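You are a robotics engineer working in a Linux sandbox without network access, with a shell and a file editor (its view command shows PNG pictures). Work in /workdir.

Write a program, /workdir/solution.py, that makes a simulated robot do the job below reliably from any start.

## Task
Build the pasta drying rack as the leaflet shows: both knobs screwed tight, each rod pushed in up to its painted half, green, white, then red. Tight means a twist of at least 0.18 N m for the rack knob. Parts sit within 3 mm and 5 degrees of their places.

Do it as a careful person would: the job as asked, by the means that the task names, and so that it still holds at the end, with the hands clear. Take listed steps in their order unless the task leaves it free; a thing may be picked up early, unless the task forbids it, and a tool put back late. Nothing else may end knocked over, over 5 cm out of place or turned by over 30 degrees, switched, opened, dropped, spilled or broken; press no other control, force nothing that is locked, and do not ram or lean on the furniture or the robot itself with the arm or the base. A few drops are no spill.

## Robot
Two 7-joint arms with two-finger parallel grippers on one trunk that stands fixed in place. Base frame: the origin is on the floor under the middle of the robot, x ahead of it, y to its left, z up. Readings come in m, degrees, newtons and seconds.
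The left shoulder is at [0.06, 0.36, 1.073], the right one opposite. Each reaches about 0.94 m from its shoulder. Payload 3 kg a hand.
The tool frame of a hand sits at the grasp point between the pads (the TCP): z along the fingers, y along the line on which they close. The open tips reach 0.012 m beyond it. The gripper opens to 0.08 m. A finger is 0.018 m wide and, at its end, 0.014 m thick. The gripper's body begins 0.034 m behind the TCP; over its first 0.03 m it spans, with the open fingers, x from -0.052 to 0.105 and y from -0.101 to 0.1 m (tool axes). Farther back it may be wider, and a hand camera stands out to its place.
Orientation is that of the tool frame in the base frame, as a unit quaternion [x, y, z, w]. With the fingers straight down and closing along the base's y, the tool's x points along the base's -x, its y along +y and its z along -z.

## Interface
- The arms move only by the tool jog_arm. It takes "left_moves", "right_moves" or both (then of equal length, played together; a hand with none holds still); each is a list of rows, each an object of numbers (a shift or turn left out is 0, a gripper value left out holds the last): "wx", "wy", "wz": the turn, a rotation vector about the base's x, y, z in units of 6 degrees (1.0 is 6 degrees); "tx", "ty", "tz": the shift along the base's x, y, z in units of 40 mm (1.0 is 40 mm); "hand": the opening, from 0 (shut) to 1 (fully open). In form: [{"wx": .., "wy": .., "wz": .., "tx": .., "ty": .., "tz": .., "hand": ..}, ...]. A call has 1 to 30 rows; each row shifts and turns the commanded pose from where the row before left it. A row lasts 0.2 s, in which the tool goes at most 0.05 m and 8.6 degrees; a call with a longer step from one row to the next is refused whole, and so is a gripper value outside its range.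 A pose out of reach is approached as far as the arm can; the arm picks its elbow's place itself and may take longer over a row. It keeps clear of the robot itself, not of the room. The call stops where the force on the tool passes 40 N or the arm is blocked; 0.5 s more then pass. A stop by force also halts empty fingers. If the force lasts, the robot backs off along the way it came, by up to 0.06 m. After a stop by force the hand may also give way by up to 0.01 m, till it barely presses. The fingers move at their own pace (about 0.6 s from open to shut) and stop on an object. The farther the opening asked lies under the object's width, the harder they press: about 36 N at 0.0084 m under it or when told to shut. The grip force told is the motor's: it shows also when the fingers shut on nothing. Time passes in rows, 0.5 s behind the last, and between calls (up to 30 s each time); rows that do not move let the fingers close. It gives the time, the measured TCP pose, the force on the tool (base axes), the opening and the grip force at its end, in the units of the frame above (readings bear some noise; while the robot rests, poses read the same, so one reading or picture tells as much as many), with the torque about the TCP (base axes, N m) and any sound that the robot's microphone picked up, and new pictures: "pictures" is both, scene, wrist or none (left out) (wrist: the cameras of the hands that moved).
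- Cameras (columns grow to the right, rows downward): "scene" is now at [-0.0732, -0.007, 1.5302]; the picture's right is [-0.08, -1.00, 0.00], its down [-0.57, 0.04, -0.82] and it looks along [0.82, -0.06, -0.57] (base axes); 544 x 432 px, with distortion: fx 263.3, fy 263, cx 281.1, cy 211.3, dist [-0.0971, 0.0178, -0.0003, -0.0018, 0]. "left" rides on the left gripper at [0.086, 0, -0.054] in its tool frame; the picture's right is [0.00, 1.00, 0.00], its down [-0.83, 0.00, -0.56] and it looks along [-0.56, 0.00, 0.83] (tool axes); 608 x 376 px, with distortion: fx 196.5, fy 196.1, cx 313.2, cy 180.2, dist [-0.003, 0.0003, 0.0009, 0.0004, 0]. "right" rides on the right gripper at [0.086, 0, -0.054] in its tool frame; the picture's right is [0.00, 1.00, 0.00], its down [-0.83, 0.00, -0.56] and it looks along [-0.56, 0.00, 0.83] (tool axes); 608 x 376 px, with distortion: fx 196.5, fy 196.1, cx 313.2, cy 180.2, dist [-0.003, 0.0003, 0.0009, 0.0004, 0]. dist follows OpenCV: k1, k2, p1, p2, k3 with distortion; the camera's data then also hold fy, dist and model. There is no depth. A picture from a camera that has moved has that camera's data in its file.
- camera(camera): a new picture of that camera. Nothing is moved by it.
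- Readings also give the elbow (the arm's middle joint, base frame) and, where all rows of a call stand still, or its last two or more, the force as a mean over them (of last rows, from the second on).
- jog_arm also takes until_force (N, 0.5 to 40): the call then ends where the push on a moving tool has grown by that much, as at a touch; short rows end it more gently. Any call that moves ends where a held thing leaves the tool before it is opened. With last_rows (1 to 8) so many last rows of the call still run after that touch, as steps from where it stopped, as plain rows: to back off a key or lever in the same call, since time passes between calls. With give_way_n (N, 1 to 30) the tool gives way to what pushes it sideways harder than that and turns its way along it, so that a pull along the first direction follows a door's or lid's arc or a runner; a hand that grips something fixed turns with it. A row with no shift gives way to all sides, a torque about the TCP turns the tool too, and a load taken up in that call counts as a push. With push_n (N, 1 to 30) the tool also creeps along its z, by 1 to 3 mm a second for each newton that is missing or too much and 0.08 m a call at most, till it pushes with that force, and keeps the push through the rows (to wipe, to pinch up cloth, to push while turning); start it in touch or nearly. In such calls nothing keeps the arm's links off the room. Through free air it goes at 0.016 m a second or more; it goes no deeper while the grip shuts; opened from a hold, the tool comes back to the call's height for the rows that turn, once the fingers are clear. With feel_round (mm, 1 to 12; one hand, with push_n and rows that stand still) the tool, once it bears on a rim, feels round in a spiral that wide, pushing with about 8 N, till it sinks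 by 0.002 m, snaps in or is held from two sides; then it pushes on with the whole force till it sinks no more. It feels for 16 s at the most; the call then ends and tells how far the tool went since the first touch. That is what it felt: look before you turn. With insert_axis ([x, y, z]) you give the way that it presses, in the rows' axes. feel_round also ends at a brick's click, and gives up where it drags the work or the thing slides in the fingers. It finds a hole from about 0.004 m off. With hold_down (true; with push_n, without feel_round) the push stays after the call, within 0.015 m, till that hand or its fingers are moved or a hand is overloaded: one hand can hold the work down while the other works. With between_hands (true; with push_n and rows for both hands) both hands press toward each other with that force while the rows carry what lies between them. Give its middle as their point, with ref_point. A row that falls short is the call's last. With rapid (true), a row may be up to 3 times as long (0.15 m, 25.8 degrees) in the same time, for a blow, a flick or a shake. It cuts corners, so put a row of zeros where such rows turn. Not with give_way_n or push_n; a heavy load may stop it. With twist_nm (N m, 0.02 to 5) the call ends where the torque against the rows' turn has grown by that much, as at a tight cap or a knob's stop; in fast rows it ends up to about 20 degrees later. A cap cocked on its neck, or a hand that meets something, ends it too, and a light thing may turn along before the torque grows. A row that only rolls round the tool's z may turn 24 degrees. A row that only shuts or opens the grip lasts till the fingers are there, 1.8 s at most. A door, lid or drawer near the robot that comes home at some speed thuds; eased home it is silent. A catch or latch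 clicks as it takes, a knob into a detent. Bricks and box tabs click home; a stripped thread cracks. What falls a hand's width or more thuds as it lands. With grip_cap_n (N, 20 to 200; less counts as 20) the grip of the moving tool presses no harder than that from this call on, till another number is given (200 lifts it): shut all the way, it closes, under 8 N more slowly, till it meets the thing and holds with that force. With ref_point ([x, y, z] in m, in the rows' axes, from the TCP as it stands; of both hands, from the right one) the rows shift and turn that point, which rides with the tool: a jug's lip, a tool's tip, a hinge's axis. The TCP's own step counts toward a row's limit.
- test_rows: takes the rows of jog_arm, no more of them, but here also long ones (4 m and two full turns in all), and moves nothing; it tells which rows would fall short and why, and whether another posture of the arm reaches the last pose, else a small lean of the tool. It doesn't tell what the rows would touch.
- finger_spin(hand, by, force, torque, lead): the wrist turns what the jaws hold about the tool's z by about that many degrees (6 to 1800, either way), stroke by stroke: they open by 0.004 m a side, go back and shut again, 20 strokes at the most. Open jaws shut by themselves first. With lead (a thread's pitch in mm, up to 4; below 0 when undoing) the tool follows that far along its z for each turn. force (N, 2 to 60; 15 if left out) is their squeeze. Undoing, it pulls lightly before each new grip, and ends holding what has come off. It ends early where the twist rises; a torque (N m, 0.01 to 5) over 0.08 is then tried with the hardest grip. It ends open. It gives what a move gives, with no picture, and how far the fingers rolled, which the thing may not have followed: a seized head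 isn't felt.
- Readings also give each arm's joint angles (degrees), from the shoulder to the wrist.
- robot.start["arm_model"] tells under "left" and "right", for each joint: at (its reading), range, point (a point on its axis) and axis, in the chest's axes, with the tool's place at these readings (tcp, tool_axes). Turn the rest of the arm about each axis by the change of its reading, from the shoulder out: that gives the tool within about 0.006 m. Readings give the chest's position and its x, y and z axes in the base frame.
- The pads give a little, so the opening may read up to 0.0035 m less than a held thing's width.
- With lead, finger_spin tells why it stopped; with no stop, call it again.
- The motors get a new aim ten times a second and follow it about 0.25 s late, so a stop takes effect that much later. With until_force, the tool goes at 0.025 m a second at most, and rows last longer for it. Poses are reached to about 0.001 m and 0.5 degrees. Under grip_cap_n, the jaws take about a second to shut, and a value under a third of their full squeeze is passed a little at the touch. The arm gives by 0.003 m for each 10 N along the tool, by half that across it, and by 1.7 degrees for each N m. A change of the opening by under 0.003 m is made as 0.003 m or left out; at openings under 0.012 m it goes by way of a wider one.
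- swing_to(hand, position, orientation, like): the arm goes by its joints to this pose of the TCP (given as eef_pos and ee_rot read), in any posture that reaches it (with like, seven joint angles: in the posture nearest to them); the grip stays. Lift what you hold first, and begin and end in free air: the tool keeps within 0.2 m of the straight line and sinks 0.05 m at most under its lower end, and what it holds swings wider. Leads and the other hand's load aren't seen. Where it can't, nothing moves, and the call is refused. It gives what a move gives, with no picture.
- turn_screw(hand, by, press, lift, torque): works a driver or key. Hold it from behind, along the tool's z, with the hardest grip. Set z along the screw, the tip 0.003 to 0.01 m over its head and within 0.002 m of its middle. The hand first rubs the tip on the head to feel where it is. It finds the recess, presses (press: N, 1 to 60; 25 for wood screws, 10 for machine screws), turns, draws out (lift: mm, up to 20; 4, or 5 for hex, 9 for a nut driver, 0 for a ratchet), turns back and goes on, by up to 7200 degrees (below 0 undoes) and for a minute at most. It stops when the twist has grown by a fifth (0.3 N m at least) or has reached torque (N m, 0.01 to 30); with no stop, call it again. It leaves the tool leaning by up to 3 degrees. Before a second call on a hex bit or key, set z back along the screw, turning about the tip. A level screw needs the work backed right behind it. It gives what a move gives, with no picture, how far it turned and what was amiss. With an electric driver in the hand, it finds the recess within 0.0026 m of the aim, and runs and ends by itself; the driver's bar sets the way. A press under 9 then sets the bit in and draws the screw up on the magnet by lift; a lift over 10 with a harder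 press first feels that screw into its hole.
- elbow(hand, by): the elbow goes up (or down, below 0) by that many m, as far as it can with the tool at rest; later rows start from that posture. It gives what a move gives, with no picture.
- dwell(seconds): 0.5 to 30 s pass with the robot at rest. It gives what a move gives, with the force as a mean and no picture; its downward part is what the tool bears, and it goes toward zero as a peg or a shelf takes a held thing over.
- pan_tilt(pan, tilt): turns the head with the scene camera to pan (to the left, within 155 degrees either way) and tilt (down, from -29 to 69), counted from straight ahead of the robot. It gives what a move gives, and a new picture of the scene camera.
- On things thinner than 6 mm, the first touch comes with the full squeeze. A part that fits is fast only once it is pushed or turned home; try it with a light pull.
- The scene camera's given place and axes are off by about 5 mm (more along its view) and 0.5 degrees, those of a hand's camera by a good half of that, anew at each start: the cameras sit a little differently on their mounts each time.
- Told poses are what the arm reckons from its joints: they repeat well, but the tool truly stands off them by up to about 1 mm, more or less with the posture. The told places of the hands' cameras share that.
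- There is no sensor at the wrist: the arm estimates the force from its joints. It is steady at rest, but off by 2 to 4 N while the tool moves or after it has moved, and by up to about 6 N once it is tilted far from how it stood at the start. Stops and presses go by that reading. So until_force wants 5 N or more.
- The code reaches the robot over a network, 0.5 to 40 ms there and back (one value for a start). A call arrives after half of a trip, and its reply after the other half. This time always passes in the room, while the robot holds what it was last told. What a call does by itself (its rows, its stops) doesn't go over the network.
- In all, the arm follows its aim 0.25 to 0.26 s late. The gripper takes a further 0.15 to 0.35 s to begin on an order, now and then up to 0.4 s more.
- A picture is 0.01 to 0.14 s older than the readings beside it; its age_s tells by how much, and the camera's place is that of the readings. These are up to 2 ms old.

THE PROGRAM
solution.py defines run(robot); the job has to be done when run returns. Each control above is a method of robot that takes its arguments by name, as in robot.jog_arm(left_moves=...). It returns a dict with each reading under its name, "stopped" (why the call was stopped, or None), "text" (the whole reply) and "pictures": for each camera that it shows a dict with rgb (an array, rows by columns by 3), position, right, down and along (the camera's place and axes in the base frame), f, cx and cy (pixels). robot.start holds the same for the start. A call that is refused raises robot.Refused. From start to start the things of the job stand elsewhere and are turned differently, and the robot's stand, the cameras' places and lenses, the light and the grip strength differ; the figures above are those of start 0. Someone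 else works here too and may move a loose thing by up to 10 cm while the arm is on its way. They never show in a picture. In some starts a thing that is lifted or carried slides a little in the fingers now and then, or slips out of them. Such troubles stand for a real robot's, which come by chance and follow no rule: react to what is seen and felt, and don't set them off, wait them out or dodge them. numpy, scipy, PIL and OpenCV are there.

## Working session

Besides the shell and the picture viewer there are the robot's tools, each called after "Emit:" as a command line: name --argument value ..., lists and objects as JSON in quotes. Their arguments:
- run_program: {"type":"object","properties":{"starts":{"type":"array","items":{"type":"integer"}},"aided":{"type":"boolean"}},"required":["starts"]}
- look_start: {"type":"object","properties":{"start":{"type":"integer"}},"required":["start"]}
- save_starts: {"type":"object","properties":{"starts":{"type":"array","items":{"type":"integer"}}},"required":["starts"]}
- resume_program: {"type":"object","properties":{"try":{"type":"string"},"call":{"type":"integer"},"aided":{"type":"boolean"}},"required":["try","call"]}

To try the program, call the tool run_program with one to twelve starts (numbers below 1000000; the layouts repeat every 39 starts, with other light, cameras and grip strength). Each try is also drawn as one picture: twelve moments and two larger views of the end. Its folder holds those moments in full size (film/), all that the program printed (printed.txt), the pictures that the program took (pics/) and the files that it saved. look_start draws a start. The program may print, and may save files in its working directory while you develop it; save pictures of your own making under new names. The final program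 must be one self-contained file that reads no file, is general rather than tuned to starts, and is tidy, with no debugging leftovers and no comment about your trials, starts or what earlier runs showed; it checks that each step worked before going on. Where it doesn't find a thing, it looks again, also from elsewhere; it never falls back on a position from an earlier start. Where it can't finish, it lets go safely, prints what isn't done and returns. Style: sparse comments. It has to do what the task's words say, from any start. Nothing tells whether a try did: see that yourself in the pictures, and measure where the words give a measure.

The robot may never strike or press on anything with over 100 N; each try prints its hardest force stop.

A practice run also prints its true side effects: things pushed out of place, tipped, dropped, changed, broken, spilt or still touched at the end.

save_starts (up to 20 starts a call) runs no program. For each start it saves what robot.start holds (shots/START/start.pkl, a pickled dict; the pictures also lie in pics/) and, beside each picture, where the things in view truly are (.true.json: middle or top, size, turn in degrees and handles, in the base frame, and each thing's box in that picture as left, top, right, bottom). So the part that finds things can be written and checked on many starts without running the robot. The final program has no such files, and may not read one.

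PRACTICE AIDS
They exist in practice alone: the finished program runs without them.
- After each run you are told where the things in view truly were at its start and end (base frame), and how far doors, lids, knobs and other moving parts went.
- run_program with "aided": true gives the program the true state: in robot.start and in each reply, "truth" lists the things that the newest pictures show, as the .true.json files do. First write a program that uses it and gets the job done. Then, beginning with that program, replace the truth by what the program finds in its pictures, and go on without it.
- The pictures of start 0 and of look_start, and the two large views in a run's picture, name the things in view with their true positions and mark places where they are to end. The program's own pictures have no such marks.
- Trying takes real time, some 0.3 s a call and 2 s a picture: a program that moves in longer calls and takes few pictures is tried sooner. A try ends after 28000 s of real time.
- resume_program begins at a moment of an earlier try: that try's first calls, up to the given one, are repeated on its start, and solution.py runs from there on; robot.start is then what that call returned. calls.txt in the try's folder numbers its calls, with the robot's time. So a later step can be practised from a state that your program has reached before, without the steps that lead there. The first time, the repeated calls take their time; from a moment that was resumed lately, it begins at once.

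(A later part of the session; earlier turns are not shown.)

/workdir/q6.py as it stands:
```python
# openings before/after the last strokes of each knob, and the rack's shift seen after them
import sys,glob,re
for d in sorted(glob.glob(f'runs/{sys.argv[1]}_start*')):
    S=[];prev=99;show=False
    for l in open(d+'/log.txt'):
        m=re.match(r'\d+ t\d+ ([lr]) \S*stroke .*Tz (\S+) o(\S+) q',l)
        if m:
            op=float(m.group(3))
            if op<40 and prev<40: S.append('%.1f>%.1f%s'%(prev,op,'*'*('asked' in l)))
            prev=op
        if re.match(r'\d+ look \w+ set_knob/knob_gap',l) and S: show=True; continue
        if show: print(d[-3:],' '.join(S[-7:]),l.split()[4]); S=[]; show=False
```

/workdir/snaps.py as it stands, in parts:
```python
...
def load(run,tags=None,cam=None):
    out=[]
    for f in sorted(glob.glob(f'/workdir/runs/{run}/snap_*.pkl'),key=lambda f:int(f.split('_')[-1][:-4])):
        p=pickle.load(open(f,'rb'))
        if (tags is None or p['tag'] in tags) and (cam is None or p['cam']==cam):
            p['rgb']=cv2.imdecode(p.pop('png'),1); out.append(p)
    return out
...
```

Emit:
run_program --starts '[351,352,353,354,355,356,357,358,359,360,361,362]'

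```text
start 351: the program ran to its end; ended at 921 s after 546 calls; force stops 0; side effects: none; picture: runs/036_start351/film.png
truly, at the start (base frame, m): rack post middle [0.739, 0.298, 0.89], turned -90.0 degrees; rack post middle [0.811, 0.298, 0.89], turned -90.0 degrees; rack rail middle [0.682, 0.033, 0.797], turned -90.0 degrees; green drying rod middle [0.715, -0.21, 0.79], turned -91.0 degrees; green drying rod middle [0.712, -0.352, 0.79], turned -91.0 degrees; white drying rod middle [0.715, -0.174, 0.79], turned -91.0 degrees; white drying rod middle [0.713, -0.282, 0.79], turned -91.0 degrees; white drying rod middle [0.712, -0.39, 0.79], turned -91.0 degrees; red drying rod middle [0.714, -0.246, 0.79], turned -91.0 degrees; red drying rod middle [0.713, -0.318, 0.79], turned -91.0 degrees; rack knob middle [0.66, 0.378, 0.807], turned -90.0 degrees; rack knob middle [0.66, 0.298, 0.807], turned -90.0 degrees; rail board middle [0.682, 0.033, 0.771], turned -90.0 degrees; rod board middle [0.713, -0.281, 0.774], turned -91.0 degrees; post board middle [0.735, 0.353, 0.783], turned -90.0 degrees; pasta rack base middle [0.82, 0.033, 0.779], turned -90.0 degrees
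truly, at the end (base frame, m): rack post middle [0.819, -0.107, 0.881], turned -91.0 degrees; rack post middle [0.821, 0.174, 0.882], turned -91.0 degrees; rack rail middle [0.82, 0.033, 0.973], turned -90.0 degrees; green drying rod middle [0.821, 0.138, 0.973], turned -89.0 degrees; green drying rod middle [0.82, 0.103, 0.973], turned -91.0 degrees; white drying rod middle [0.82, 0.068, 0.973], turned -90.0 degrees; white drying rod middle [0.82, 0.034, 0.973], turned -90.0 degrees; white drying rod middle [0.82, -0.002, 0.973], turned -90.0 degrees; red drying rod middle [0.82, -0.036, 0.973], turned -90.0 degrees; red drying rod middle [0.819, -0.071, 0.973], turned -90.0 degrees; rack knob middle [0.819, -0.107, 1.001], turned -53.0 degrees; rack knob middle [0.821, 0.174, 1.001], turned -72.0 degrees; post board middle [0.735, 0.353, 0.783], turned -90.0 degrees
The rack is built.

start 352: the program ran to its end; ended at 939 s after 559 calls; force stops 0; side effects: none; picture: runs/036_start352/film.png
truly, at the start (base frame, m): rack post middle [0.739, 0.298, 0.89], turned -90.0 degrees; rack post middle [0.811, 0.298, 0.89], turned -90.0 degrees; rack rail middle [0.682, 0.033, 0.797], turned -90.0 degrees; green drying rod middle [0.727, -0.205, 0.79], turned -89.0 degrees; green drying rod middle [0.729, -0.347, 0.79], turned -89.0 degrees; white drying rod middle [0.727, -0.169, 0.79], turned -89.0 degrees; white drying rod middle [0.728, -0.277, 0.79], turned -89.0 degrees; white drying rod middle [0.73, -0.385, 0.79], turned -89.0 degrees; red drying rod middle [0.728, -0.241, 0.79], turned -89.0 degrees; red drying rod middle [0.729, -0.313, 0.79], turned -89.0 degrees; rack knob middle [0.66, 0.378, 0.807], turned -90.0 degrees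; rack knob middle [0.66, 0.298, 0.807], turned -90.0 degrees; rail board middle [0.682, 0.033, 0.771], turned -90.0 degrees; rod board middle [0.728, -0.276, 0.774], turned -89.0 degrees; post board middle [0.735, 0.353, 0.783], turned -90.0 degrees; pasta rack base middle [0.82, 0.033, 0.779], turned -90.0 degrees
truly, at the end (base frame, m): rack post middle [0.816, -0.107, 0.882], turned -92.0 degrees; rack post middle [0.822, 0.173, 0.882], turned -93.0 degrees; rack rail middle [0.819, 0.033, 0.973], turned -91.0 degrees; green drying rod middle [0.82, 0.138, 0.973], turned -89.0 degrees; green drying rod middle [0.819, 0.103, 0.973], turned -91.0 degrees; white drying rod middle [0.819, 0.068, 0.973], turned -90.0 degrees; white drying rod middle [0.818, 0.033, 0.973], turned -90.0 degrees; white drying rod middle [0.818, -0.002, 0.973], turned -91.0 degrees; red drying rod middle [0.817, -0.037, 0.973], turned -91.0 degrees; red drying rod middle [0.816, -0.072, 0.973], turned -90.0 degrees; rack knob middle [0.816, -0.107, 1.001], turned -56.0 degrees; rack knob middle [0.822, 0.173, 1.001], turned -79.0 degrees; post board middle [0.735, 0.353, 0.783], turned -90.0 degrees
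The rack is built.

start 353: the program ran to its end; ended at 1263 s after 662 calls; force stops 0; side effects: none; picture: runs/036_start353/film.png
truly, at the start (base frame, m): rack post middle [0.739, 0.498, 0.89], turned -90.0 degrees; rack post middle [0.811, 0.498, 0.89], turned -90.0 degrees; rack rail middle [0.682, 0.233, 0.797], turned -90.0 degrees; green drying rod middle [0.735, -0.016, 0.79], turned -90.0 degrees; green drying rod middle [0.735, -0.158, 0.79], turned -90.0 degrees; white drying rod middle [0.735, 0.02, 0.79], turned -90.0 degrees; white drying rod middle [0.735, -0.088, 0.79], turned -90.0 degrees; white drying rod middle [0.735, -0.196, 0.79], turned -90.0 degrees; red drying rod middle [0.735, -0.052, 0.79], turned -90.0 degrees; red drying rod middle [0.735, -0.124, 0.79], turned -90.0 degrees; rack knob middle [0.66, 0.578, 0.807], turned -90.0 degrees; rack knob middle [0.66, 0.498, 0.807], turned -90.0 degrees; rail board middle [0.682, 0.233, 0.771], turned -90.0 degrees; rod board middle [0.735, -0.087, 0.774], turned -90.0 degrees
truly, at the end (base frame, m): rack post middle [0.814, 0.098, 0.881], turned -3.0 degrees; rack post middle [0.824, 0.378, 0.881], turned -93.0 degrees; rack rail middle [0.819, 0.238, 0.973], turned -92.0 degrees; green drying rod middle [0.822, 0.343, 0.973], turned -91.0 degrees; green drying rod middle [0.82, 0.308, 0.973], turned -92.0 degrees; white drying rod middle [0.819, 0.273, 0.973], turned -92.0 degrees; white drying rod middle [0.818, 0.238, 0.973], turned -92.0 degrees; white drying rod middle [0.817, 0.203, 0.973], turned -91.0 degrees; red drying rod middle [0.816, 0.168, 0.973], turned -90.0 degrees; red drying rod middle [0.815, 0.133, 0.973], turned -90.0 degrees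; rack knob middle [0.814, 0.098, 1.001], turned -88.0 degrees; rack knob middle [0.823, 0.378, 1.001], turned -80.0 degrees; post board middle [0.735, 0.553, 0.783], turned -90.0 degrees
Trouble: a part slipped out of the fingers
The rack is built.

start 354: the program ran to its end; ended at 1000 s after 606 calls; force stops 0; side effects: none; picture: runs/036_start354/film.png
truly, at the start (base frame, m): rack post middle [0.739, 0.398, 0.89], turned -90.0 degrees; rack post middle [0.811, 0.398, 0.89], turned -90.0 degrees; rack rail middle [0.682, 0.133, 0.797], turned -90.0 degrees; green drying rod middle [0.731, -0.107, 0.79], turned -90.0 degrees; green drying rod middle [0.731, -0.249, 0.79], turned -90.0 degrees; white drying rod middle [0.731, -0.071, 0.79], turned -90.0 degrees; white drying rod middle [0.731, -0.179, 0.79], turned -90.0 degrees; white drying rod middle [0.731, -0.287, 0.79], turned -90.0 degrees; red drying rod middle [0.731, -0.143, 0.79], turned -90.0 degrees; red drying rod middle [0.731, -0.215, 0.79], turned -90.0 degrees; rack knob middle [0.66, 0.478, 0.807], turned -90.0 degrees; rack knob middle [0.66, 0.398, 0.807], turned -90.0 degrees; rod board middle [0.731, -0.178, 0.774], turned -90.0 degrees; rail board middle [0.682, 0.133, 0.771], turned -90.0 degrees; post board middle [0.735, 0.453, 0.783], turned -90.0 degrees; pasta rack base middle [0.82, 0.133, 0.779], turned -90.0 degrees
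truly, at the end (base frame, m): rack post middle [0.833, -0.007, 0.881], turned -89.0 degrees; rack post middle [0.822, 0.272, 0.881], turned -89.0 degrees; rack rail middle [0.827, 0.133, 0.973], turned -88.0 degrees; green drying rod middle [0.823, 0.237, 0.973], turned -87.0 degrees; green drying rod middle [0.824, 0.203, 0.973], turned -86.0 degrees; white drying rod middle [0.825, 0.168, 0.973], turned -87.0 degrees; white drying rod middle [0.827, 0.133, 0.973], turned -86.0 degrees; white drying rod middle [0.828, 0.098, 0.973], turned -87.0 degrees; red drying rod middle [0.83, 0.063, 0.973], turned -87.0 degrees; red drying rod middle [0.831, 0.028, 0.973], turned -87.0 degrees; rack knob middle [0.833, -0.007, 1.001], turned -71.0 degrees; rack knob middle [0.822, 0.272, 1.001], turned -82.0 degrees; post board middle [0.735, 0.453, 0.783], turned -90.0 degrees
Trouble: a part slipped out of the fingers
The rack is built.

start 355: the program ran to its end; ended at 928 s after 552 calls; force stops 0; side effects: none; picture: runs/036_start355/film.png
truly, at the start (base frame, m): rack post middle [0.739, 0.398, 0.89], turned -90.0 degrees; rack post middle [0.811, 0.398, 0.89], turned -90.0 degrees; rack rail middle [0.682, 0.133, 0.797], turned -90.0 degrees; green drying rod middle [0.735, -0.116, 0.79], turned -90.0 degrees; green drying rod middle [0.735, -0.258, 0.79], turned -90.0 degrees; white drying rod middle [0.735, -0.08, 0.79], turned -90.0 degrees; white drying rod middle [0.735, -0.188, 0.79], turned -90.0 degrees; white drying rod middle [0.735, -0.296, 0.79], turned -90.0 degrees; red drying rod middle [0.735, -0.152, 0.79], turned -90.0 degrees; red drying rod middle [0.735, -0.224, 0.79], turned -90.0 degrees; rack knob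 middle [0.66, 0.478, 0.807], turned -90.0 degrees; rack knob middle [0.66, 0.398, 0.807], turned -90.0 degrees; rail board middle [0.682, 0.133, 0.771], turned -90.0 degrees; pasta rack base middle [0.82, 0.133, 0.779], turned -90.0 degrees; post board middle [0.735, 0.453, 0.783], turned -90.0 degrees; rod board middle [0.735, -0.187, 0.774], turned -90.0 degrees
truly, at the end (base frame, m): rack post middle [0.82, -0.008, 0.881], turned -91.0 degrees; rack post middle [0.82, 0.272, 0.881], turned -91.0 degrees; rack rail middle [0.82, 0.133, 0.973], turned -90.0 degrees; green drying rod middle [0.82, 0.238, 0.973], turned -90.0 degrees; green drying rod middle [0.82, 0.202, 0.973], turned -89.0 degrees; white drying rod middle [0.82, 0.167, 0.973], turned -88.0 degrees; white drying rod middle [0.819, 0.133, 0.973], turned -89.0 degrees; white drying rod middle [0.819, 0.098, 0.973], turned -90.0 degrees; red drying rod middle [0.819, 0.063, 0.973], turned -90.0 degrees; red drying rod middle [0.819, 0.028, 0.973], turned -90.0 degrees; rack knob middle [0.82, -0.008, 1.001], turned -73.0 degrees; rack knob middle [0.82, 0.272, 1.001], turned -84.0 degrees; post board middle [0.735, 0.453, 0.783], turned -90.0 degrees
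The rack is built.

start 356: the program ran to its end; ended at 634 s after 312 calls; force stops 0; side effects: rack knob0 on the floor; picture: runs/036_start356/film.png
truly, at the start (base frame, m): rack post middle [0.739, 0.298, 0.89], turned -90.0 degrees; rack post middle [0.811, 0.298, 0.89], turned -90.0 degrees; rack rail middle [0.682, 0.033, 0.797], turned -90.0 degrees; green drying rod middle [0.706, -0.207, 0.79], turned -91.0 degrees; green drying rod middle [0.702, -0.349, 0.79], turned -91.0 degrees; white drying rod middle [0.707, -0.171, 0.79], turned -91.0 degrees; white drying rod middle [0.704, -0.279, 0.79], turned -91.0 degrees; white drying rod middle [0.701, -0.387, 0.79], turned -91.0 degrees; red drying rod middle [0.705, -0.243, 0.79], turned -91.0 degrees; red drying rod middle [0.703, -0.315, 0.79], turned -91.0 degrees; rack knob middle [0.66, 0.378, 0.807], turned -90.0 degrees; rack knob middle [0.66, 0.298, 0.807], turned -90.0 degrees; rod board middle [0.704, -0.278, 0.774], turned -91.0 degrees; rail board middle [0.682, 0.033, 0.771], turned -90.0 degrees; post board middle [0.735, 0.353, 0.783], turned -90.0 degrees; pasta rack base middle [0.82, 0.033, 0.779], turned -90.0 degrees
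truly, at the end (base frame, m): rack post middle [0.82, -0.107, 0.881], turned -89.0 degrees; rack post middle [0.82, 0.173, 0.881], turned -90.0 degrees; rack rail middle [0.82, 0.032, 0.973], turned -90.0 degrees; green drying rod middle [0.706, -0.207, 0.79], turned -91.0 degrees; green drying rod middle [0.702, -0.349, 0.79], turned -91.0 degrees; white drying rod middle [0.707, -0.171, 0.79], turned -91.0 degrees; white drying rod middle [0.704, -0.279, 0.79], turned -91.0 degrees; white drying rod middle [0.701, -0.387, 0.79], turned -91.0 degrees; red drying rod middle [0.705, -0.243, 0.79], turned -91.0 degrees; red drying rod middle [0.703, -0.315, 0.79], turned -91.0 degrees; rack knob middle [0.24, 0.533, 0.016], turned -88.0 degrees; rack knob middle [0.66, 0.298, 0.807], turned -90.0 degrees; post board middle [0.735, 0.353, 0.783], turned -90.0 degrees
Trouble: a part slipped out of the fingers
Trouble: a part is lost
Trouble: a part is lost
Trouble: a part is lost
Trouble: a part is lost
Trouble: a part is lost
Not done: right knob, left knob, rod 1, rod 2, rod 3, rod 4, rod 5, rod 6, rod 7, last check of the rods

start 357: the program ran to its end; ended at 917 s after 537 calls; force stops 0; side effects: none; picture: runs/036_start357/film.png
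truly, at the start (base frame, m): rack post middle [0.739, 0.348, 0.89], turned -90.0 degrees; rack post middle [0.811, 0.348, 0.89], turned -90.0 degrees; rack rail middle [0.682, 0.083, 0.797], turned -90.0 degrees; green drying rod middle [0.727, -0.164, 0.79], turned -90.0 degrees; green drying rod middle [0.726, -0.306, 0.79], turned -91.0 degrees; white drying rod middle [0.728, -0.128, 0.79], turned -90.0 degrees; white drying rod middle [0.727, -0.236, 0.79], turned -90.0 degrees; white drying rod middle [0.726, -0.344, 0.79], turned -90.0 degrees; red drying rod middle [0.727, -0.2, 0.79], turned -90.0 degrees; red drying rod middle [0.727, -0.272, 0.79], turned -90.0 degrees; rack knob middle [0.66, 0.428, 0.807], turned -90.0 degrees; rack knob middle [0.66, 0.348, 0.807], turned -90.0 degrees; rail board middle [0.682, 0.083, 0.771], turned -90.0 degrees; pasta rack base middle [0.82, 0.083, 0.779], turned -90.0 degrees; post board middle [0.735, 0.403, 0.783], turned -90.0 degrees; rod board middle [0.727, -0.235, 0.774], turned -90.0 degrees
truly, at the end (base frame, m): rack post middle [0.816, -0.058, 0.882], turned -91.0 degrees; rack post middle [0.82, 0.222, 0.882], turned -92.0 degrees; rack rail middle [0.818, 0.081, 0.973], turned -91.0 degrees; green drying rod middle [0.82, 0.186, 0.973], turned -91.0 degrees; green drying rod middle [0.819, 0.151, 0.973], turned -91.0 degrees; white drying rod middle [0.819, 0.116, 0.973], turned -91.0 degrees; white drying rod middle [0.818, 0.082, 0.973], turned -91.0 degrees; white drying rod middle [0.817, 0.046, 0.973], turned -91.0 degrees; red drying rod middle [0.817, 0.012, 0.973], turned -91.0 degrees; red drying rod middle [0.816, -0.024, 0.973], turned -91.0 degrees; rack knob middle [0.816, -0.058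, 1.001], turned -100.0 degrees; rack knob middle [0.82, 0.222, 1.001], turned -87.0 degrees; post board middle [0.735, 0.403, 0.783], turned -90.0 degrees
The rack is built.

start 358: the program ran to its end; ended at 966 s after 571 calls; force stops 0; side effects: none; picture: runs/036_start358/film.png
truly, at the start (base frame, m): rack post middle [0.789, 0.298, 0.89], turned -90.0 degrees; rack post middle [0.861, 0.298, 0.89], turned -90.0 degrees; rack rail middle [0.732, 0.033, 0.797], turned -90.0 degrees; green drying rod middle [0.808, -0.21, 0.79], turned -89.0 degrees; green drying rod middle [0.809, -0.352, 0.79], turned -89.0 degrees; white drying rod middle [0.807, -0.174, 0.79], turned -89.0 degrees; white drying rod middle [0.808, -0.282, 0.79], turned -89.0 degrees; white drying rod middle [0.81, -0.39, 0.79], turned -89.0 degrees; red drying rod middle [0.808, -0.246, 0.79], turned -89.0 degrees; red drying rod middle [0.809, -0.318, 0.79], turned -89.0 degrees; rack knob middle [0.71, 0.378, 0.807], turned -90.0 degrees; rack knob middle [0.71, 0.298, 0.807], turned -90.0 degrees; rail board middle [0.732, 0.033, 0.771], turned -90.0 degrees; pasta rack base middle [0.87, 0.033, 0.779], turned -90.0 degrees; post board middle [0.785, 0.353, 0.783], turned -90.0 degrees
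truly, at the end (base frame, m): rack post middle [0.83, -0.107, 0.882], turned -90.0 degrees; rack post middle [0.827, 0.173, 0.882], turned -91.0 degrees; rack rail middle [0.829, 0.034, 0.973], turned -89.0 degrees; green drying rod middle [0.827, 0.139, 0.973], turned -87.0 degrees; green drying rod middle [0.828, 0.103, 0.973], turned -89.0 degrees; white drying rod middle [0.828, 0.068, 0.973], turned -89.0 degrees; white drying rod middle [0.829, 0.034, 0.973], turned -89.0 degrees; white drying rod middle [0.829, -0.002, 0.973], turned -89.0 degrees; red drying rod middle [0.829, -0.037, 0.973], turned -89.0 degrees; red drying rod middle [0.83, -0.071, 0.973], turned -89.0 degrees; rack knob middle [0.83, -0.107, 1.001], turned -55.0 degrees; rack knob middle [0.827, 0.173, 1.001], turned -79.0 degrees
The rack is built.

start 359: the program ran to its end; ended at 929 s after 557 calls; force stops 0; side effects: none; picture: runs/036_start359/film.png
truly, at the start (base frame, m): rack post middle [0.739, 0.298, 0.89], turned -90.0 degrees; rack post middle [0.811, 0.298, 0.89], turned -90.0 degrees; rack rail middle [0.682, 0.033, 0.797], turned -90.0 degrees; green drying rod middle [0.735, -0.216, 0.79], turned -90.0 degrees; green drying rod middle [0.735, -0.358, 0.79], turned -90.0 degrees; white drying rod middle [0.735, -0.18, 0.79], turned -90.0 degrees; white drying rod middle [0.735, -0.288, 0.79], turned -90.0 degrees; white drying rod middle [0.735, -0.396, 0.79], turned -90.0 degrees; red drying rod middle [0.735, -0.252, 0.79], turned -90.0 degrees; red drying rod middle [0.735, -0.324, 0.79], turned -90.0 degrees; rack knob middle [0.66, 0.378, 0.807], turned -90.0 degrees; rack knob middle [0.66, 0.298, 0.807], turned -90.0 degrees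; rail board middle [0.682, 0.033, 0.771], turned -90.0 degrees; post board middle [0.735, 0.353, 0.783], turned -90.0 degrees; rod board middle [0.735, -0.287, 0.774], turned -90.0 degrees; pasta rack base middle [0.82, 0.033, 0.779], turned -90.0 degrees
truly, at the end (base frame, m): rack post middle [0.816, -0.106, 0.881], turned -92.0 degrees; rack post middle [0.821, 0.174, 0.881], turned -92.0 degrees; rack rail middle [0.818, 0.034, 0.973], turned -91.0 degrees; green drying rod middle [0.82, 0.139, 0.973], turned -90.0 degrees; green drying rod middle [0.819, 0.104, 0.973], turned -91.0 degrees; white drying rod middle [0.819, 0.069, 0.973], turned -90.0 degrees; white drying rod middle [0.818, 0.035, 0.973], turned -91.0 degrees; white drying rod middle [0.818, -0.001, 0.973], turned -91.0 degrees; red drying rod middle [0.817, -0.036, 0.973], turned -90.0 degrees; red drying rod middle [0.816, -0.071, 0.973], turned -91.0 degrees; rack knob middle [0.816, -0.106, 1.001], turned -52.0 degrees; rack knob middle [0.821, 0.174, 1.001], turned -77.0 degrees; post board middle [0.735, 0.353, 0.783], turned -90.0 degrees
The rack is built.

start 360: the program ran to its end; ended at 952 s after 564 calls; force stops 0; side effects: none; picture: runs/036_start360/film.png
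truly, at the start (base frame, m): rack post middle [0.78, 0.344, 0.89], turned -89.0 degrees; rack post middle [0.852, 0.346, 0.89], turned -89.0 degrees; rack rail middle [0.732, 0.083, 0.797], turned -90.0 degrees; green drying rod middle [0.769, -0.158, 0.79], turned -88.0 degrees; green drying rod middle [0.773, -0.3, 0.79], turned -88.0 degrees; white drying rod middle [0.768, -0.122, 0.79], turned -88.0 degrees; white drying rod middle [0.771, -0.23, 0.79], turned -88.0 degrees; white drying rod middle [0.774, -0.338, 0.79], turned -88.0 degrees; red drying rod middle [0.77, -0.194, 0.79], turned -88.0 degrees; red drying rod middle [0.772, -0.266, 0.79], turned -88.0 degrees; rack knob middle [0.699, 0.422, 0.807], turned -89.0 degrees; rack knob middle [0.701, 0.342, 0.807], turned -89.0 degrees; post board middle [0.775, 0.399, 0.783], turned -89.0 degrees; rail board middle [0.732, 0.083, 0.771], turned -90.0 degrees; rod board middle [0.771, -0.229, 0.774], turned -88.0 degrees; pasta rack base middle [0.87, 0.083, 0.779], turned -90.0 degrees
truly, at the end (base frame, m): rack post middle [0.841, -0.058, 0.881], turned -90.0 degrees; rack post middle [0.837, 0.222, 0.881], turned -91.0 degrees; rack rail middle [0.839, 0.083, 0.973], turned -89.0 degrees; green drying rod middle [0.836, 0.188, 0.973], turned -86.0 degrees; green drying rod middle [0.837, 0.152, 0.973], turned -89.0 degrees; white drying rod middle [0.838, 0.118, 0.973], turned -88.0 degrees; white drying rod middle [0.838, 0.083, 0.973], turned -89.0 degrees; white drying rod middle [0.839, 0.047, 0.973], turned -89.0 degrees; red drying rod middle [0.839, 0.013, 0.973], turned -89.0 degrees; red drying rod middle [0.84, -0.023, 0.973], turned -89.0 degrees; rack knob middle [0.841, -0.058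, 1.001], turned -50.0 degrees; rack knob middle [0.837, 0.222, 1.001], turned -70.0 degrees; post board middle [0.775, 0.399, 0.783], turned -89.0 degrees
The rack is built.

start 361: the program ran to its end; ended at 914 s after 559 calls; force stops 0; side effects: none; picture: runs/036_start361/film.png
truly, at the start (base frame, m): rack post middle [0.739, 0.398, 0.89], turned -90.0 degrees; rack post middle [0.811, 0.398, 0.89], turned -90.0 degrees; rack rail middle [0.682, 0.133, 0.797], turned -90.0 degrees; green drying rod middle [0.735, -0.116, 0.79], turned -90.0 degrees; green drying rod middle [0.735, -0.258, 0.79], turned -90.0 degrees; white drying rod middle [0.735, -0.08, 0.79], turned -90.0 degrees; white drying rod middle [0.735, -0.188, 0.79], turned -90.0 degrees; white drying rod middle [0.735, -0.296, 0.79], turned -90.0 degrees; red drying rod middle [0.735, -0.152, 0.79], turned -90.0 degrees; red drying rod middle [0.735, -0.224, 0.79], turned -90.0 degrees; rack knob middle [0.66, 0.478, 0.807], turned -90.0 degrees; rack knob middle [0.66, 0.398, 0.807], turned -90.0 degrees; rail board middle [0.682, 0.133, 0.771], turned -90.0 degrees; rod board middle [0.735, -0.187, 0.774], turned -90.0 degrees; pasta rack base middle [0.82, 0.133, 0.779], turned -90.0 degrees; post board middle [0.735, 0.453, 0.783], turned -90.0 degrees
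truly, at the end (base frame, m): rack post middle [0.818, -0.005, 0.881], turned -92.0 degrees; rack post middle [0.821, 0.275, 0.881], turned -92.0 degrees; rack rail middle [0.819, 0.135, 0.973], turned -91.0 degrees; green drying rod middle [0.82, 0.24, 0.973], turned -90.0 degrees; green drying rod middle [0.82, 0.205, 0.973], turned -90.0 degrees; white drying rod middle [0.819, 0.17, 0.973], turned -90.0 degrees; white drying rod middle [0.819, 0.135, 0.973], turned -89.0 degrees; white drying rod middle [0.819, 0.1, 0.973], turned -91.0 degrees; red drying rod middle [0.818, 0.065, 0.973], turned -91.0 degrees; red drying rod middle [0.818, 0.03, 0.973], turned -90.0 degrees; rack knob middle [0.818, -0.005, 1.001], turned -73.0 degrees; rack knob middle [0.821, 0.275, 1.001], turned -84.0 degrees; post board middle [0.735, 0.453, 0.783], turned -90.0 degrees
The rack is built.

start 362: the program ran to its end; ended at 941 s after 549 calls; force stops 0; side effects: none; picture: runs/036_start362/film.png
truly, at the start (base frame, m): rack post middle [0.739, 0.298, 0.89], turned -90.0 degrees; rack post middle [0.811, 0.298, 0.89], turned -90.0 degrees; rack rail middle [0.682, 0.033, 0.797], turned -90.0 degrees; green drying rod middle [0.7, -0.207, 0.79], turned -88.0 degrees; green drying rod middle [0.705, -0.349, 0.79], turned -88.0 degrees; white drying rod middle [0.699, -0.171, 0.79], turned -88.0 degrees; white drying rod middle [0.702, -0.279, 0.79], turned -88.0 degrees; white drying rod middle [0.706, -0.387, 0.79], turned -88.0 degrees; red drying rod middle [0.701, -0.243, 0.79], turned -88.0 degrees; red drying rod middle [0.704, -0.315, 0.79], turned -88.0 degrees; rack knob middle [0.66, 0.378, 0.807], turned -90.0 degrees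; rack knob middle [0.66, 0.298, 0.807], turned -90.0 degrees; post board middle [0.735, 0.353, 0.783], turned -90.0 degrees; rod board middle [0.702, -0.278, 0.774], turned -88.0 degrees; rail board middle [0.682, 0.033, 0.771], turned -90.0 degrees; pasta rack base middle [0.82, 0.033, 0.779], turned -90.0 degrees
truly, at the end (base frame, m): rack post middle [0.815, -0.107, 0.881], turned -93.0 degrees; rack post middle [0.822, 0.173, 0.881], turned -93.0 degrees; rack rail middle [0.818, 0.033, 0.973], turned -91.0 degrees; green drying rod middle [0.82, 0.138, 0.973], turned -90.0 degrees; green drying rod middle [0.819, 0.103, 0.973], turned -92.0 degrees; white drying rod middle [0.818, 0.068, 0.973], turned -91.0 degrees; white drying rod middle [0.817, 0.033, 0.973], turned -91.0 degrees; white drying rod middle [0.817, -0.001, 0.973], turned -91.0 degrees; red drying rod middle [0.816, -0.036, 0.973], turned -91.0 degrees; red drying rod middle [0.815, -0.071, 0.973], turned -91.0 degrees; rack knob middle [0.815, -0.107, 1.001], turned -53.0 degrees; rack knob middle [0.822, 0.173, 1.001], turned -76.0 degrees; post board middle [0.735, 0.353, 0.783], turned -90.0 degrees
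The rack is built.
```

View /workdir/runs/036_start356/film.png

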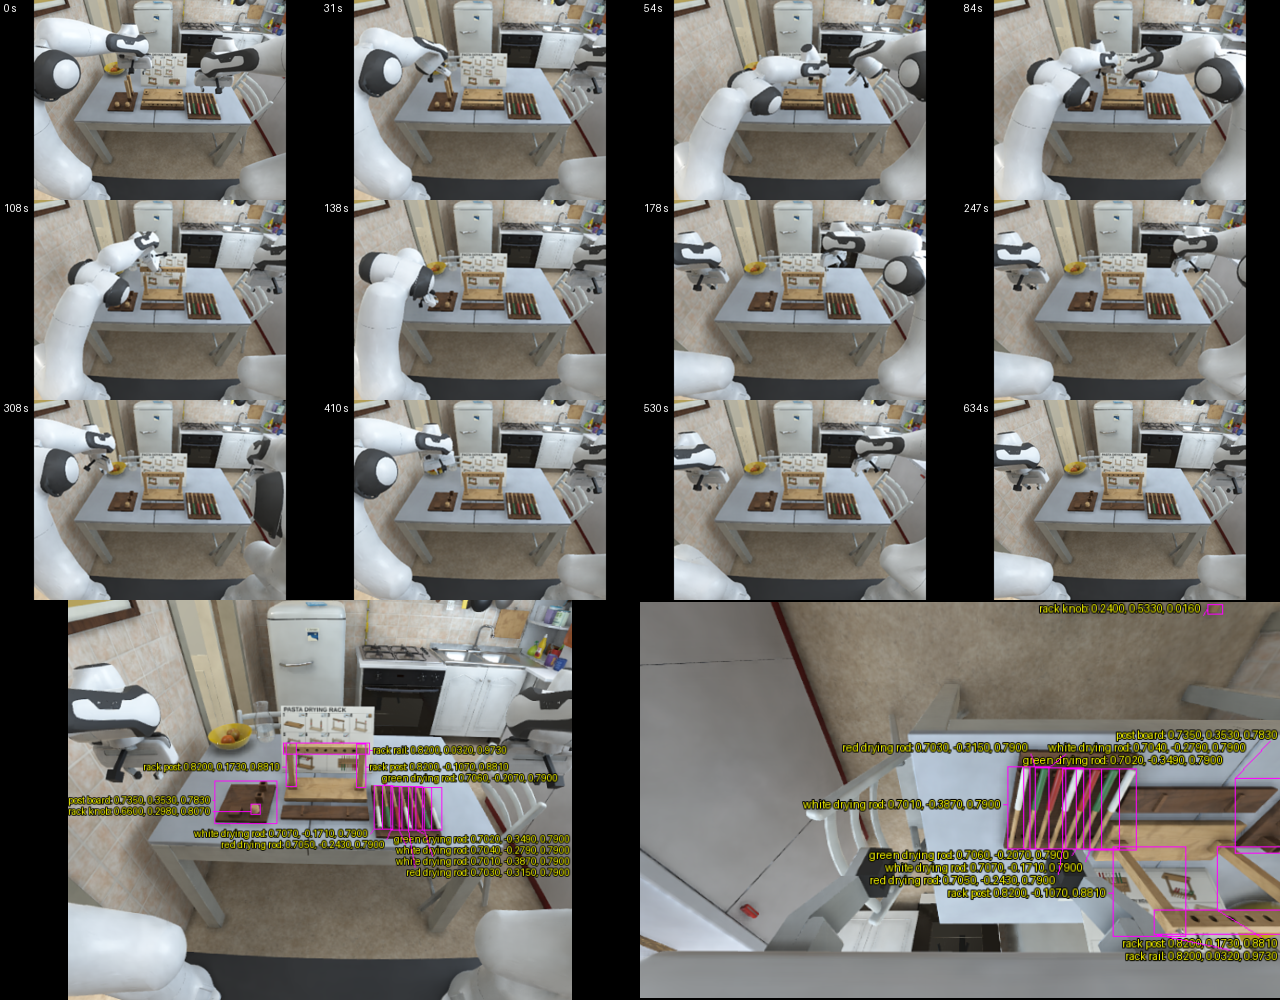

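```bash
cd /workdir; ls runs/036_start356; sed -n 108,130p runs/036_start356/calls.txt | cut -c1-220
```

```text
calls.txt
film
film.png
pics
printed.txt
solution.py
108 143.3 s jog_arm
109 146.2 s jog_arm
110 146.9 s jog_arm
111 148.0 s jog_arm
112 148.9 s jog_arm
113 151.9 s jog_arm
114 152.9 s dwell
115 152.9 s camera
116 156.0 s jog_arm
117 157.0 s dwell
118 157.1 s camera
119 169.1 s jog_arm
120 171.9 s swing_to
121 174.7 s jog_arm
122 175.7 s dwell
123 175.7 s camera
124 178.0 s jog_arm
125 179.0 s dwell
126 179.0 s camera
127 191.2 s jog_arm
128 192.7 s jog_arm
129 193.7 s dwell
130 193.7 s camera
```

```bash
cd /workdir && export OMP_NUM_THREADS=1 && cat > q7.py <<'E'
import sys,glob,json,numpy as np
for d in sys.argv[1:]:
    print(d)
    F=sorted(glob.glob(f'runs/{d}/pics/*.json'))
    for f in F[24:42]:
        j=json.load(open(f))
        if 'position' not in j: print(f,list(j)); continue
        r,dn,al=(np.array(j[k]) for k in('right','down','along'))
        z=-0.5626*dn+0.8267*al; x=-0.8267*dn-0.5626*al
        p=np.array(j['position'])-0.086*x+0.054*z
        print(' ',f.split('/')[-1],np.round(p,3),'lean %.0f'%np.degrees(np.arccos(-z[2])),'yaw %.0f'%(np.degrees(np.arctan2(r[1],r[0]))-90))
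E
python3 q7.py 036_start357; grep "start_knob/pick\|start_knob/line_up" runs/034_start318/log.txt | grep " t" | cut -c1-170 | head -8
```

```text
036_start357
  116_left.json [0.63  0.207 1.08 ] lean 24 yaw 0
  121_left.json [0.659 0.43  0.862] lean 30 yaw -45
  132_left.json [ 0.82  -0.055  1.029] lean 30 yaw -9
  134_right.json [ 0.721 -0.258  1.079] lean 40 yaw 60
  144_right.json [ 0.754 -0.082  1.064] lean 25 yaw 22
  233_right.json [ 0.756 -0.081  1.063] lean 25 yaw 22
  238_left.json [0.628 0.205 1.079] lean 24 yaw 0
  242_left.json [0.659 0.35  0.863] lean nan yaw 0
  252_left.json [0.819 0.224 1.03 ] lean 1 yaw 10
  254_right.json [0.716 0.024 1.079] lean 40 yaw 60
  262_left.json [0.751 0.237 1.063] lean 25 yaw -10
  325_left.json [0.751 0.236 1.064] lean 25 yaw -9
  329_right.json [ 0.597 -0.164  0.954] lean 20 yaw -0
  332_right.json [ 0.659 -0.164  0.864] lean 20 yaw -1
  337_right.json [ 0.659 -0.164  0.833] lean 20 yaw -0
  344_right.json [0.607 0.19  0.992] lean 44 yaw -0
  346_left.json [0.712 0.382 1.093] lean 40 yaw -66
  349_right.json [0.632 0.189 0.974] lean 44 yaw -1
99 t134 l start_knob/pick [658.0 428.2 862.8] e [-0.7 -0.0 0.8] [0.0 0.1 0.2] F [-1 -0 0] Tz 0.07 o56.0 q [20 27 -30 121 73 37 -112] 
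102 t138 l start_knob/pick [660.2 427.4 811.6] e [0.2 -0.5 -0.4] [0.0 0.1 0.1] F [-1 1 2] Tz 0.0 o56.0 q [18 35 -27 118 81 37 -118] 
103 t140 l start_knob/pick [660.2 427.4 811.6] e [0.2 -0.5 -0.4] [0.0 0.1 0.1] F [-1 1 2] Tz 0.03 o31.1 q [18 35 -27 118 81 37 -118] 
108 t151 l start_knob/line_up [822.1 -55.6 1028.1] e [1.0 1.4 0.0] [0.0 -0.0 -0.3] F [-1 -0 -0] Tz 0.15 o31.1 q [50 59 -40 53 27 48 13] 
195 t375 l start_knob/pick [659.0 348.0 861.8] e [0.2 -0.8 -0.2] [-0.2 -0.0 0.4] F [-1 -2 1] Tz -0.01 o56.2 q [25 26 -23 124 32 24 -41] 
198 t379 l start_knob/pick [660.7 348.1 811.9] e [-0.0 0.6 -0.1] [-0.2 -0.1 -0.2] F [1 -2 2] Tz 0.19 o56.2 q [21 32 -17 122 37 19 -46] 
199 t380 l start_knob/pick [660.3 347.6 812.1] e [-0.4 0.1 0.1] [0.2 -0.0 -0.0] F [-0 -0 -0] Tz 0.06 o30.4 q [21 32 -18 122 37 19 -45] 
204 t390 l start_knob/line_up [826.6 222.7 1029.1] e [0.3 -0.1 0.5] [0.2 0.1 0.0] F [-1 1 1] Tz -0.01 o30.4 q [32 43 -32 70 20 61 12] /workdir/q7.py:11: RuntimeWarning: invalid value encountered in arccos
  print(' ',f.split('/')[-1],np.round(p,3),'lean %.0f'%np.degrees(np.arccos(-z[2])),'yaw %.0f'%(np.degrees(np.arctan2(r[1],r[0]))-90))
```

View /workdir/runs/036_start357/film.png

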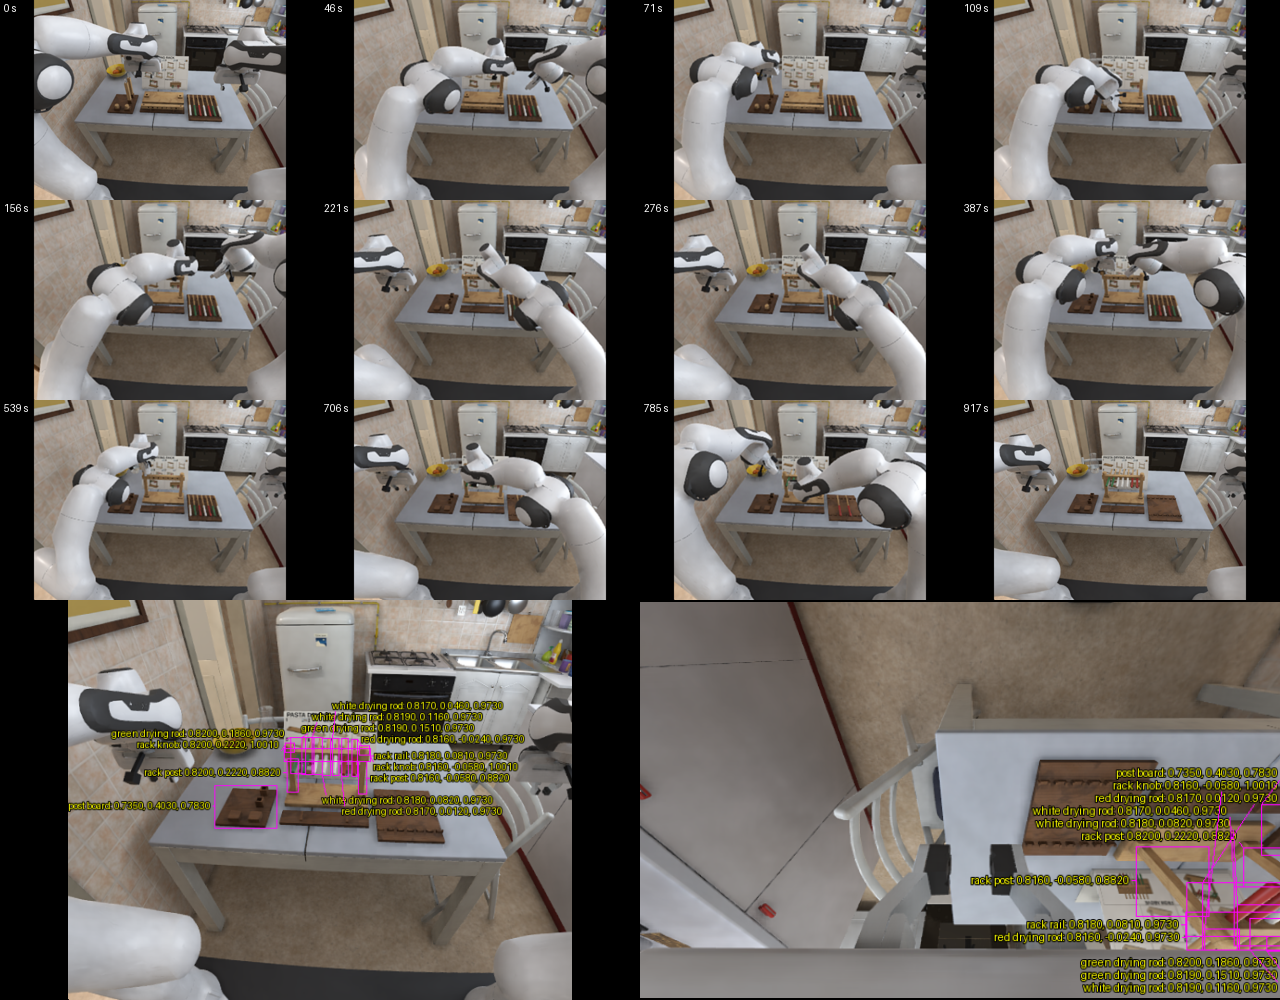

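```bash
cd /workdir && export OMP_NUM_THREADS=1 && sed -i 's/S\[-7:\]/S[-10:]/' q6.py && python3 q6.py 035; python3 - <<'E'
import glob,re,collections
C=collections.Counter()
for r in('031','034','035'):
  for d in sorted(glob.glob(f'runs/{r}_start*')):
    S=[];prev=99
    for l in open(d+'/log.txt'):
        m=re.match(r'\d+ t\d+ ([lr]) \S*stroke .*Tz (\S+) o(\S+) q',l)
        if m:
            op=float(m.group(3))
            if op<40 and prev<40: S.append(round(abs(op-prev),1))
            prev=op
        if re.match(r'\d+ look \w+ set_knob/knob_gap',l) and S:
            C.update(S[:-8]); S=[]
print(sorted(C.items()))
E
```

```text
323 31.3>31.3* 30.9>30.9 30.9>30.9 30.6>30.6 30.8>30.8 30.8>30.8 30.8>31.1 31.3>30.9 30.9>30.8 30.8>30.9* d4.2
323 30.4>30.4 31.3>31.1 30.6>30.6 31.1>31.1 30.8>30.8 30.8>30.8 30.8>31.3 31.3>30.8 30.8>30.8 30.8>31.3 d5.3
324 31.0>31.0 30.7>30.7 30.7>30.7 31.0>31.0 31.3>31.3 31.3>30.7 30.7>30.7 30.7>31.0* 31.3>31.0 31.0>30.7 d2.2
324 31.3>31.3 30.7>30.7 31.3>31.3 30.7>30.7 31.0>31.0 31.0>30.7 30.7>31.0 31.0>31.3 31.3>30.7 30.7>31.0 d1.4
325 30.7>30.7 31.4>31.4 30.7>30.7 30.7>30.7 31.4>31.4 31.4>31.0 31.0>30.7 30.7>31.0 31.0>31.0 31.4>30.7 d5.8
325 31.4>31.4 30.7>30.7 31.4>31.4 30.7>30.7 31.4>31.0 31.0>30.7 30.7>31.0 31.0>31.4 31.4>30.7 30.7>31.0 d6.3
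326 31.2>31.2 31.2>31.2 31.6>31.6 31.6>31.6 31.6>31.6 31.6>30.8 30.8>30.8 30.8>31.6 31.6>30.8 30.8>30.8 d0.5
326 31.6>31.6 30.8>30.8 31.6>31.6 30.8>30.8 31.2>30.8 31.2>30.8 30.8>31.2 30.8>31.6 31.6>30.8 30.8>30.8 d1.1
327 30.9>30.9 30.8>30.8 30.7>30.7 30.6>30.6 31.2>31.2 31.2>31.0 31.1>30.6 30.7>30.8 30.8>31.0* 31.3>30.7 d2.3
327 31.2>31.2 30.7>30.7 31.3>31.3 30.7>30.7 31.0>30.9 30.9>30.7 30.7>30.9 30.8>31.2 31.3>30.7 30.6>30.8 d1.1
328 30.9>30.9 30.7>30.7 30.5>30.5 30.5>30.5 30.7>30.7 30.7>30.9 30.9>31.2 31.1>30.7 30.7>30.8 30.9>31.1 d2.7
328 30.5>30.5 31.1>31.1 30.5>30.5 31.2>31.2 30.7>30.7 30.7>30.8 30.8>31.2 31.4>30.7 30.7>30.7 30.7>31.2 d0.9
329 30.8>30.8 31.0>31.0 30.8>30.8 31.0>31.0 31.5>31.3 31.3>30.8 30.8>31.0 30.8>31.5 31.3>30.8 30.8>30.8 d2.5
329 30.8>30.8 31.1>31.1 31.0>31.0 31.0>31.0 31.0>31.0 31.0>31.1 31.0>31.3 31.3>30.8 30.8>31.0 31.0>31.5 d0.4
330 31.2>31.2 31.2>31.2* 31.2>31.2* 31.2>31.2 31.2>31.2 31.2>30.8 30.8>30.8* 30.8>30.8 31.2>31.2 31.2>30.8 d4.1
330 30.4>30.4 31.2>31.2 30.8>30.8 31.2>31.2 30.4>30.4 30.8>30.8 30.8>31.2 31.2>30.8 30.4>30.4 30.8>31.2* d4.3
339 30.6>30.6 31.0>31.0 30.6>30.6 31.2>31.2 31.4>31.4 31.4>30.8 30.8>30.6* 30.6>30.8* 31.2>31.0 31.0>30.8 d5.4
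339 30.8>30.8 31.0>31.0 30.6>30.6 31.2>31.2 30.6>30.6 30.6>31.0 31.0>31.2 31.2>30.8* 30.6>30.8 30.8>31.0* d1.0
346 31.0>31.0 30.7>30.7 31.2>31.2 30.7>30.7 31.4>31.4 31.4>30.7 30.7>30.7 30.7>31.4 31.2>31.0 31.0>30.7 d2.9
346 31.0>31.0 31.2>31.2 30.7>30.7 31.2>31.2 30.7>30.7 30.7>31.2 31.2>31.2 31.2>30.7 30.7>31.2 31.2>31.2 d0.7
347 31.1>31.1 31.1>31.3 30.9>30.9 30.8>30.8 30.8>30.8 30.8>30.8 30.8>30.8* 31.3>30.8 30.8>30.4 30.6>30.9 d3.2
347 30.6>30.6 30.9>30.8 30.8>30.8 30.8>30.8 30.8>30.8* 30.8>30.8 30.8>31.3 31.3>30.6 30.6>30.8 30.8>30.9* d1.3
350 31.0>31.0 31.1>31.1 30.6>30.6 30.6>30.6 31.1>31.1 31.1>31.1 31.1>30.6 30.6>30.8 30.7>31.1 31.2>30.6 d2.1
350 30.6>30.6 31.0>31.0 30.5>30.5 31.1>31.1 30.6>30.7 30.7>31.1 31.1>31.0 31.0>30.7 30.7>31.0 31.0>31.0 d0.3
[(0.0, 1014), (0.1, 20), (0.2, 19), (0.3, 13), (0.4, 9)]
```

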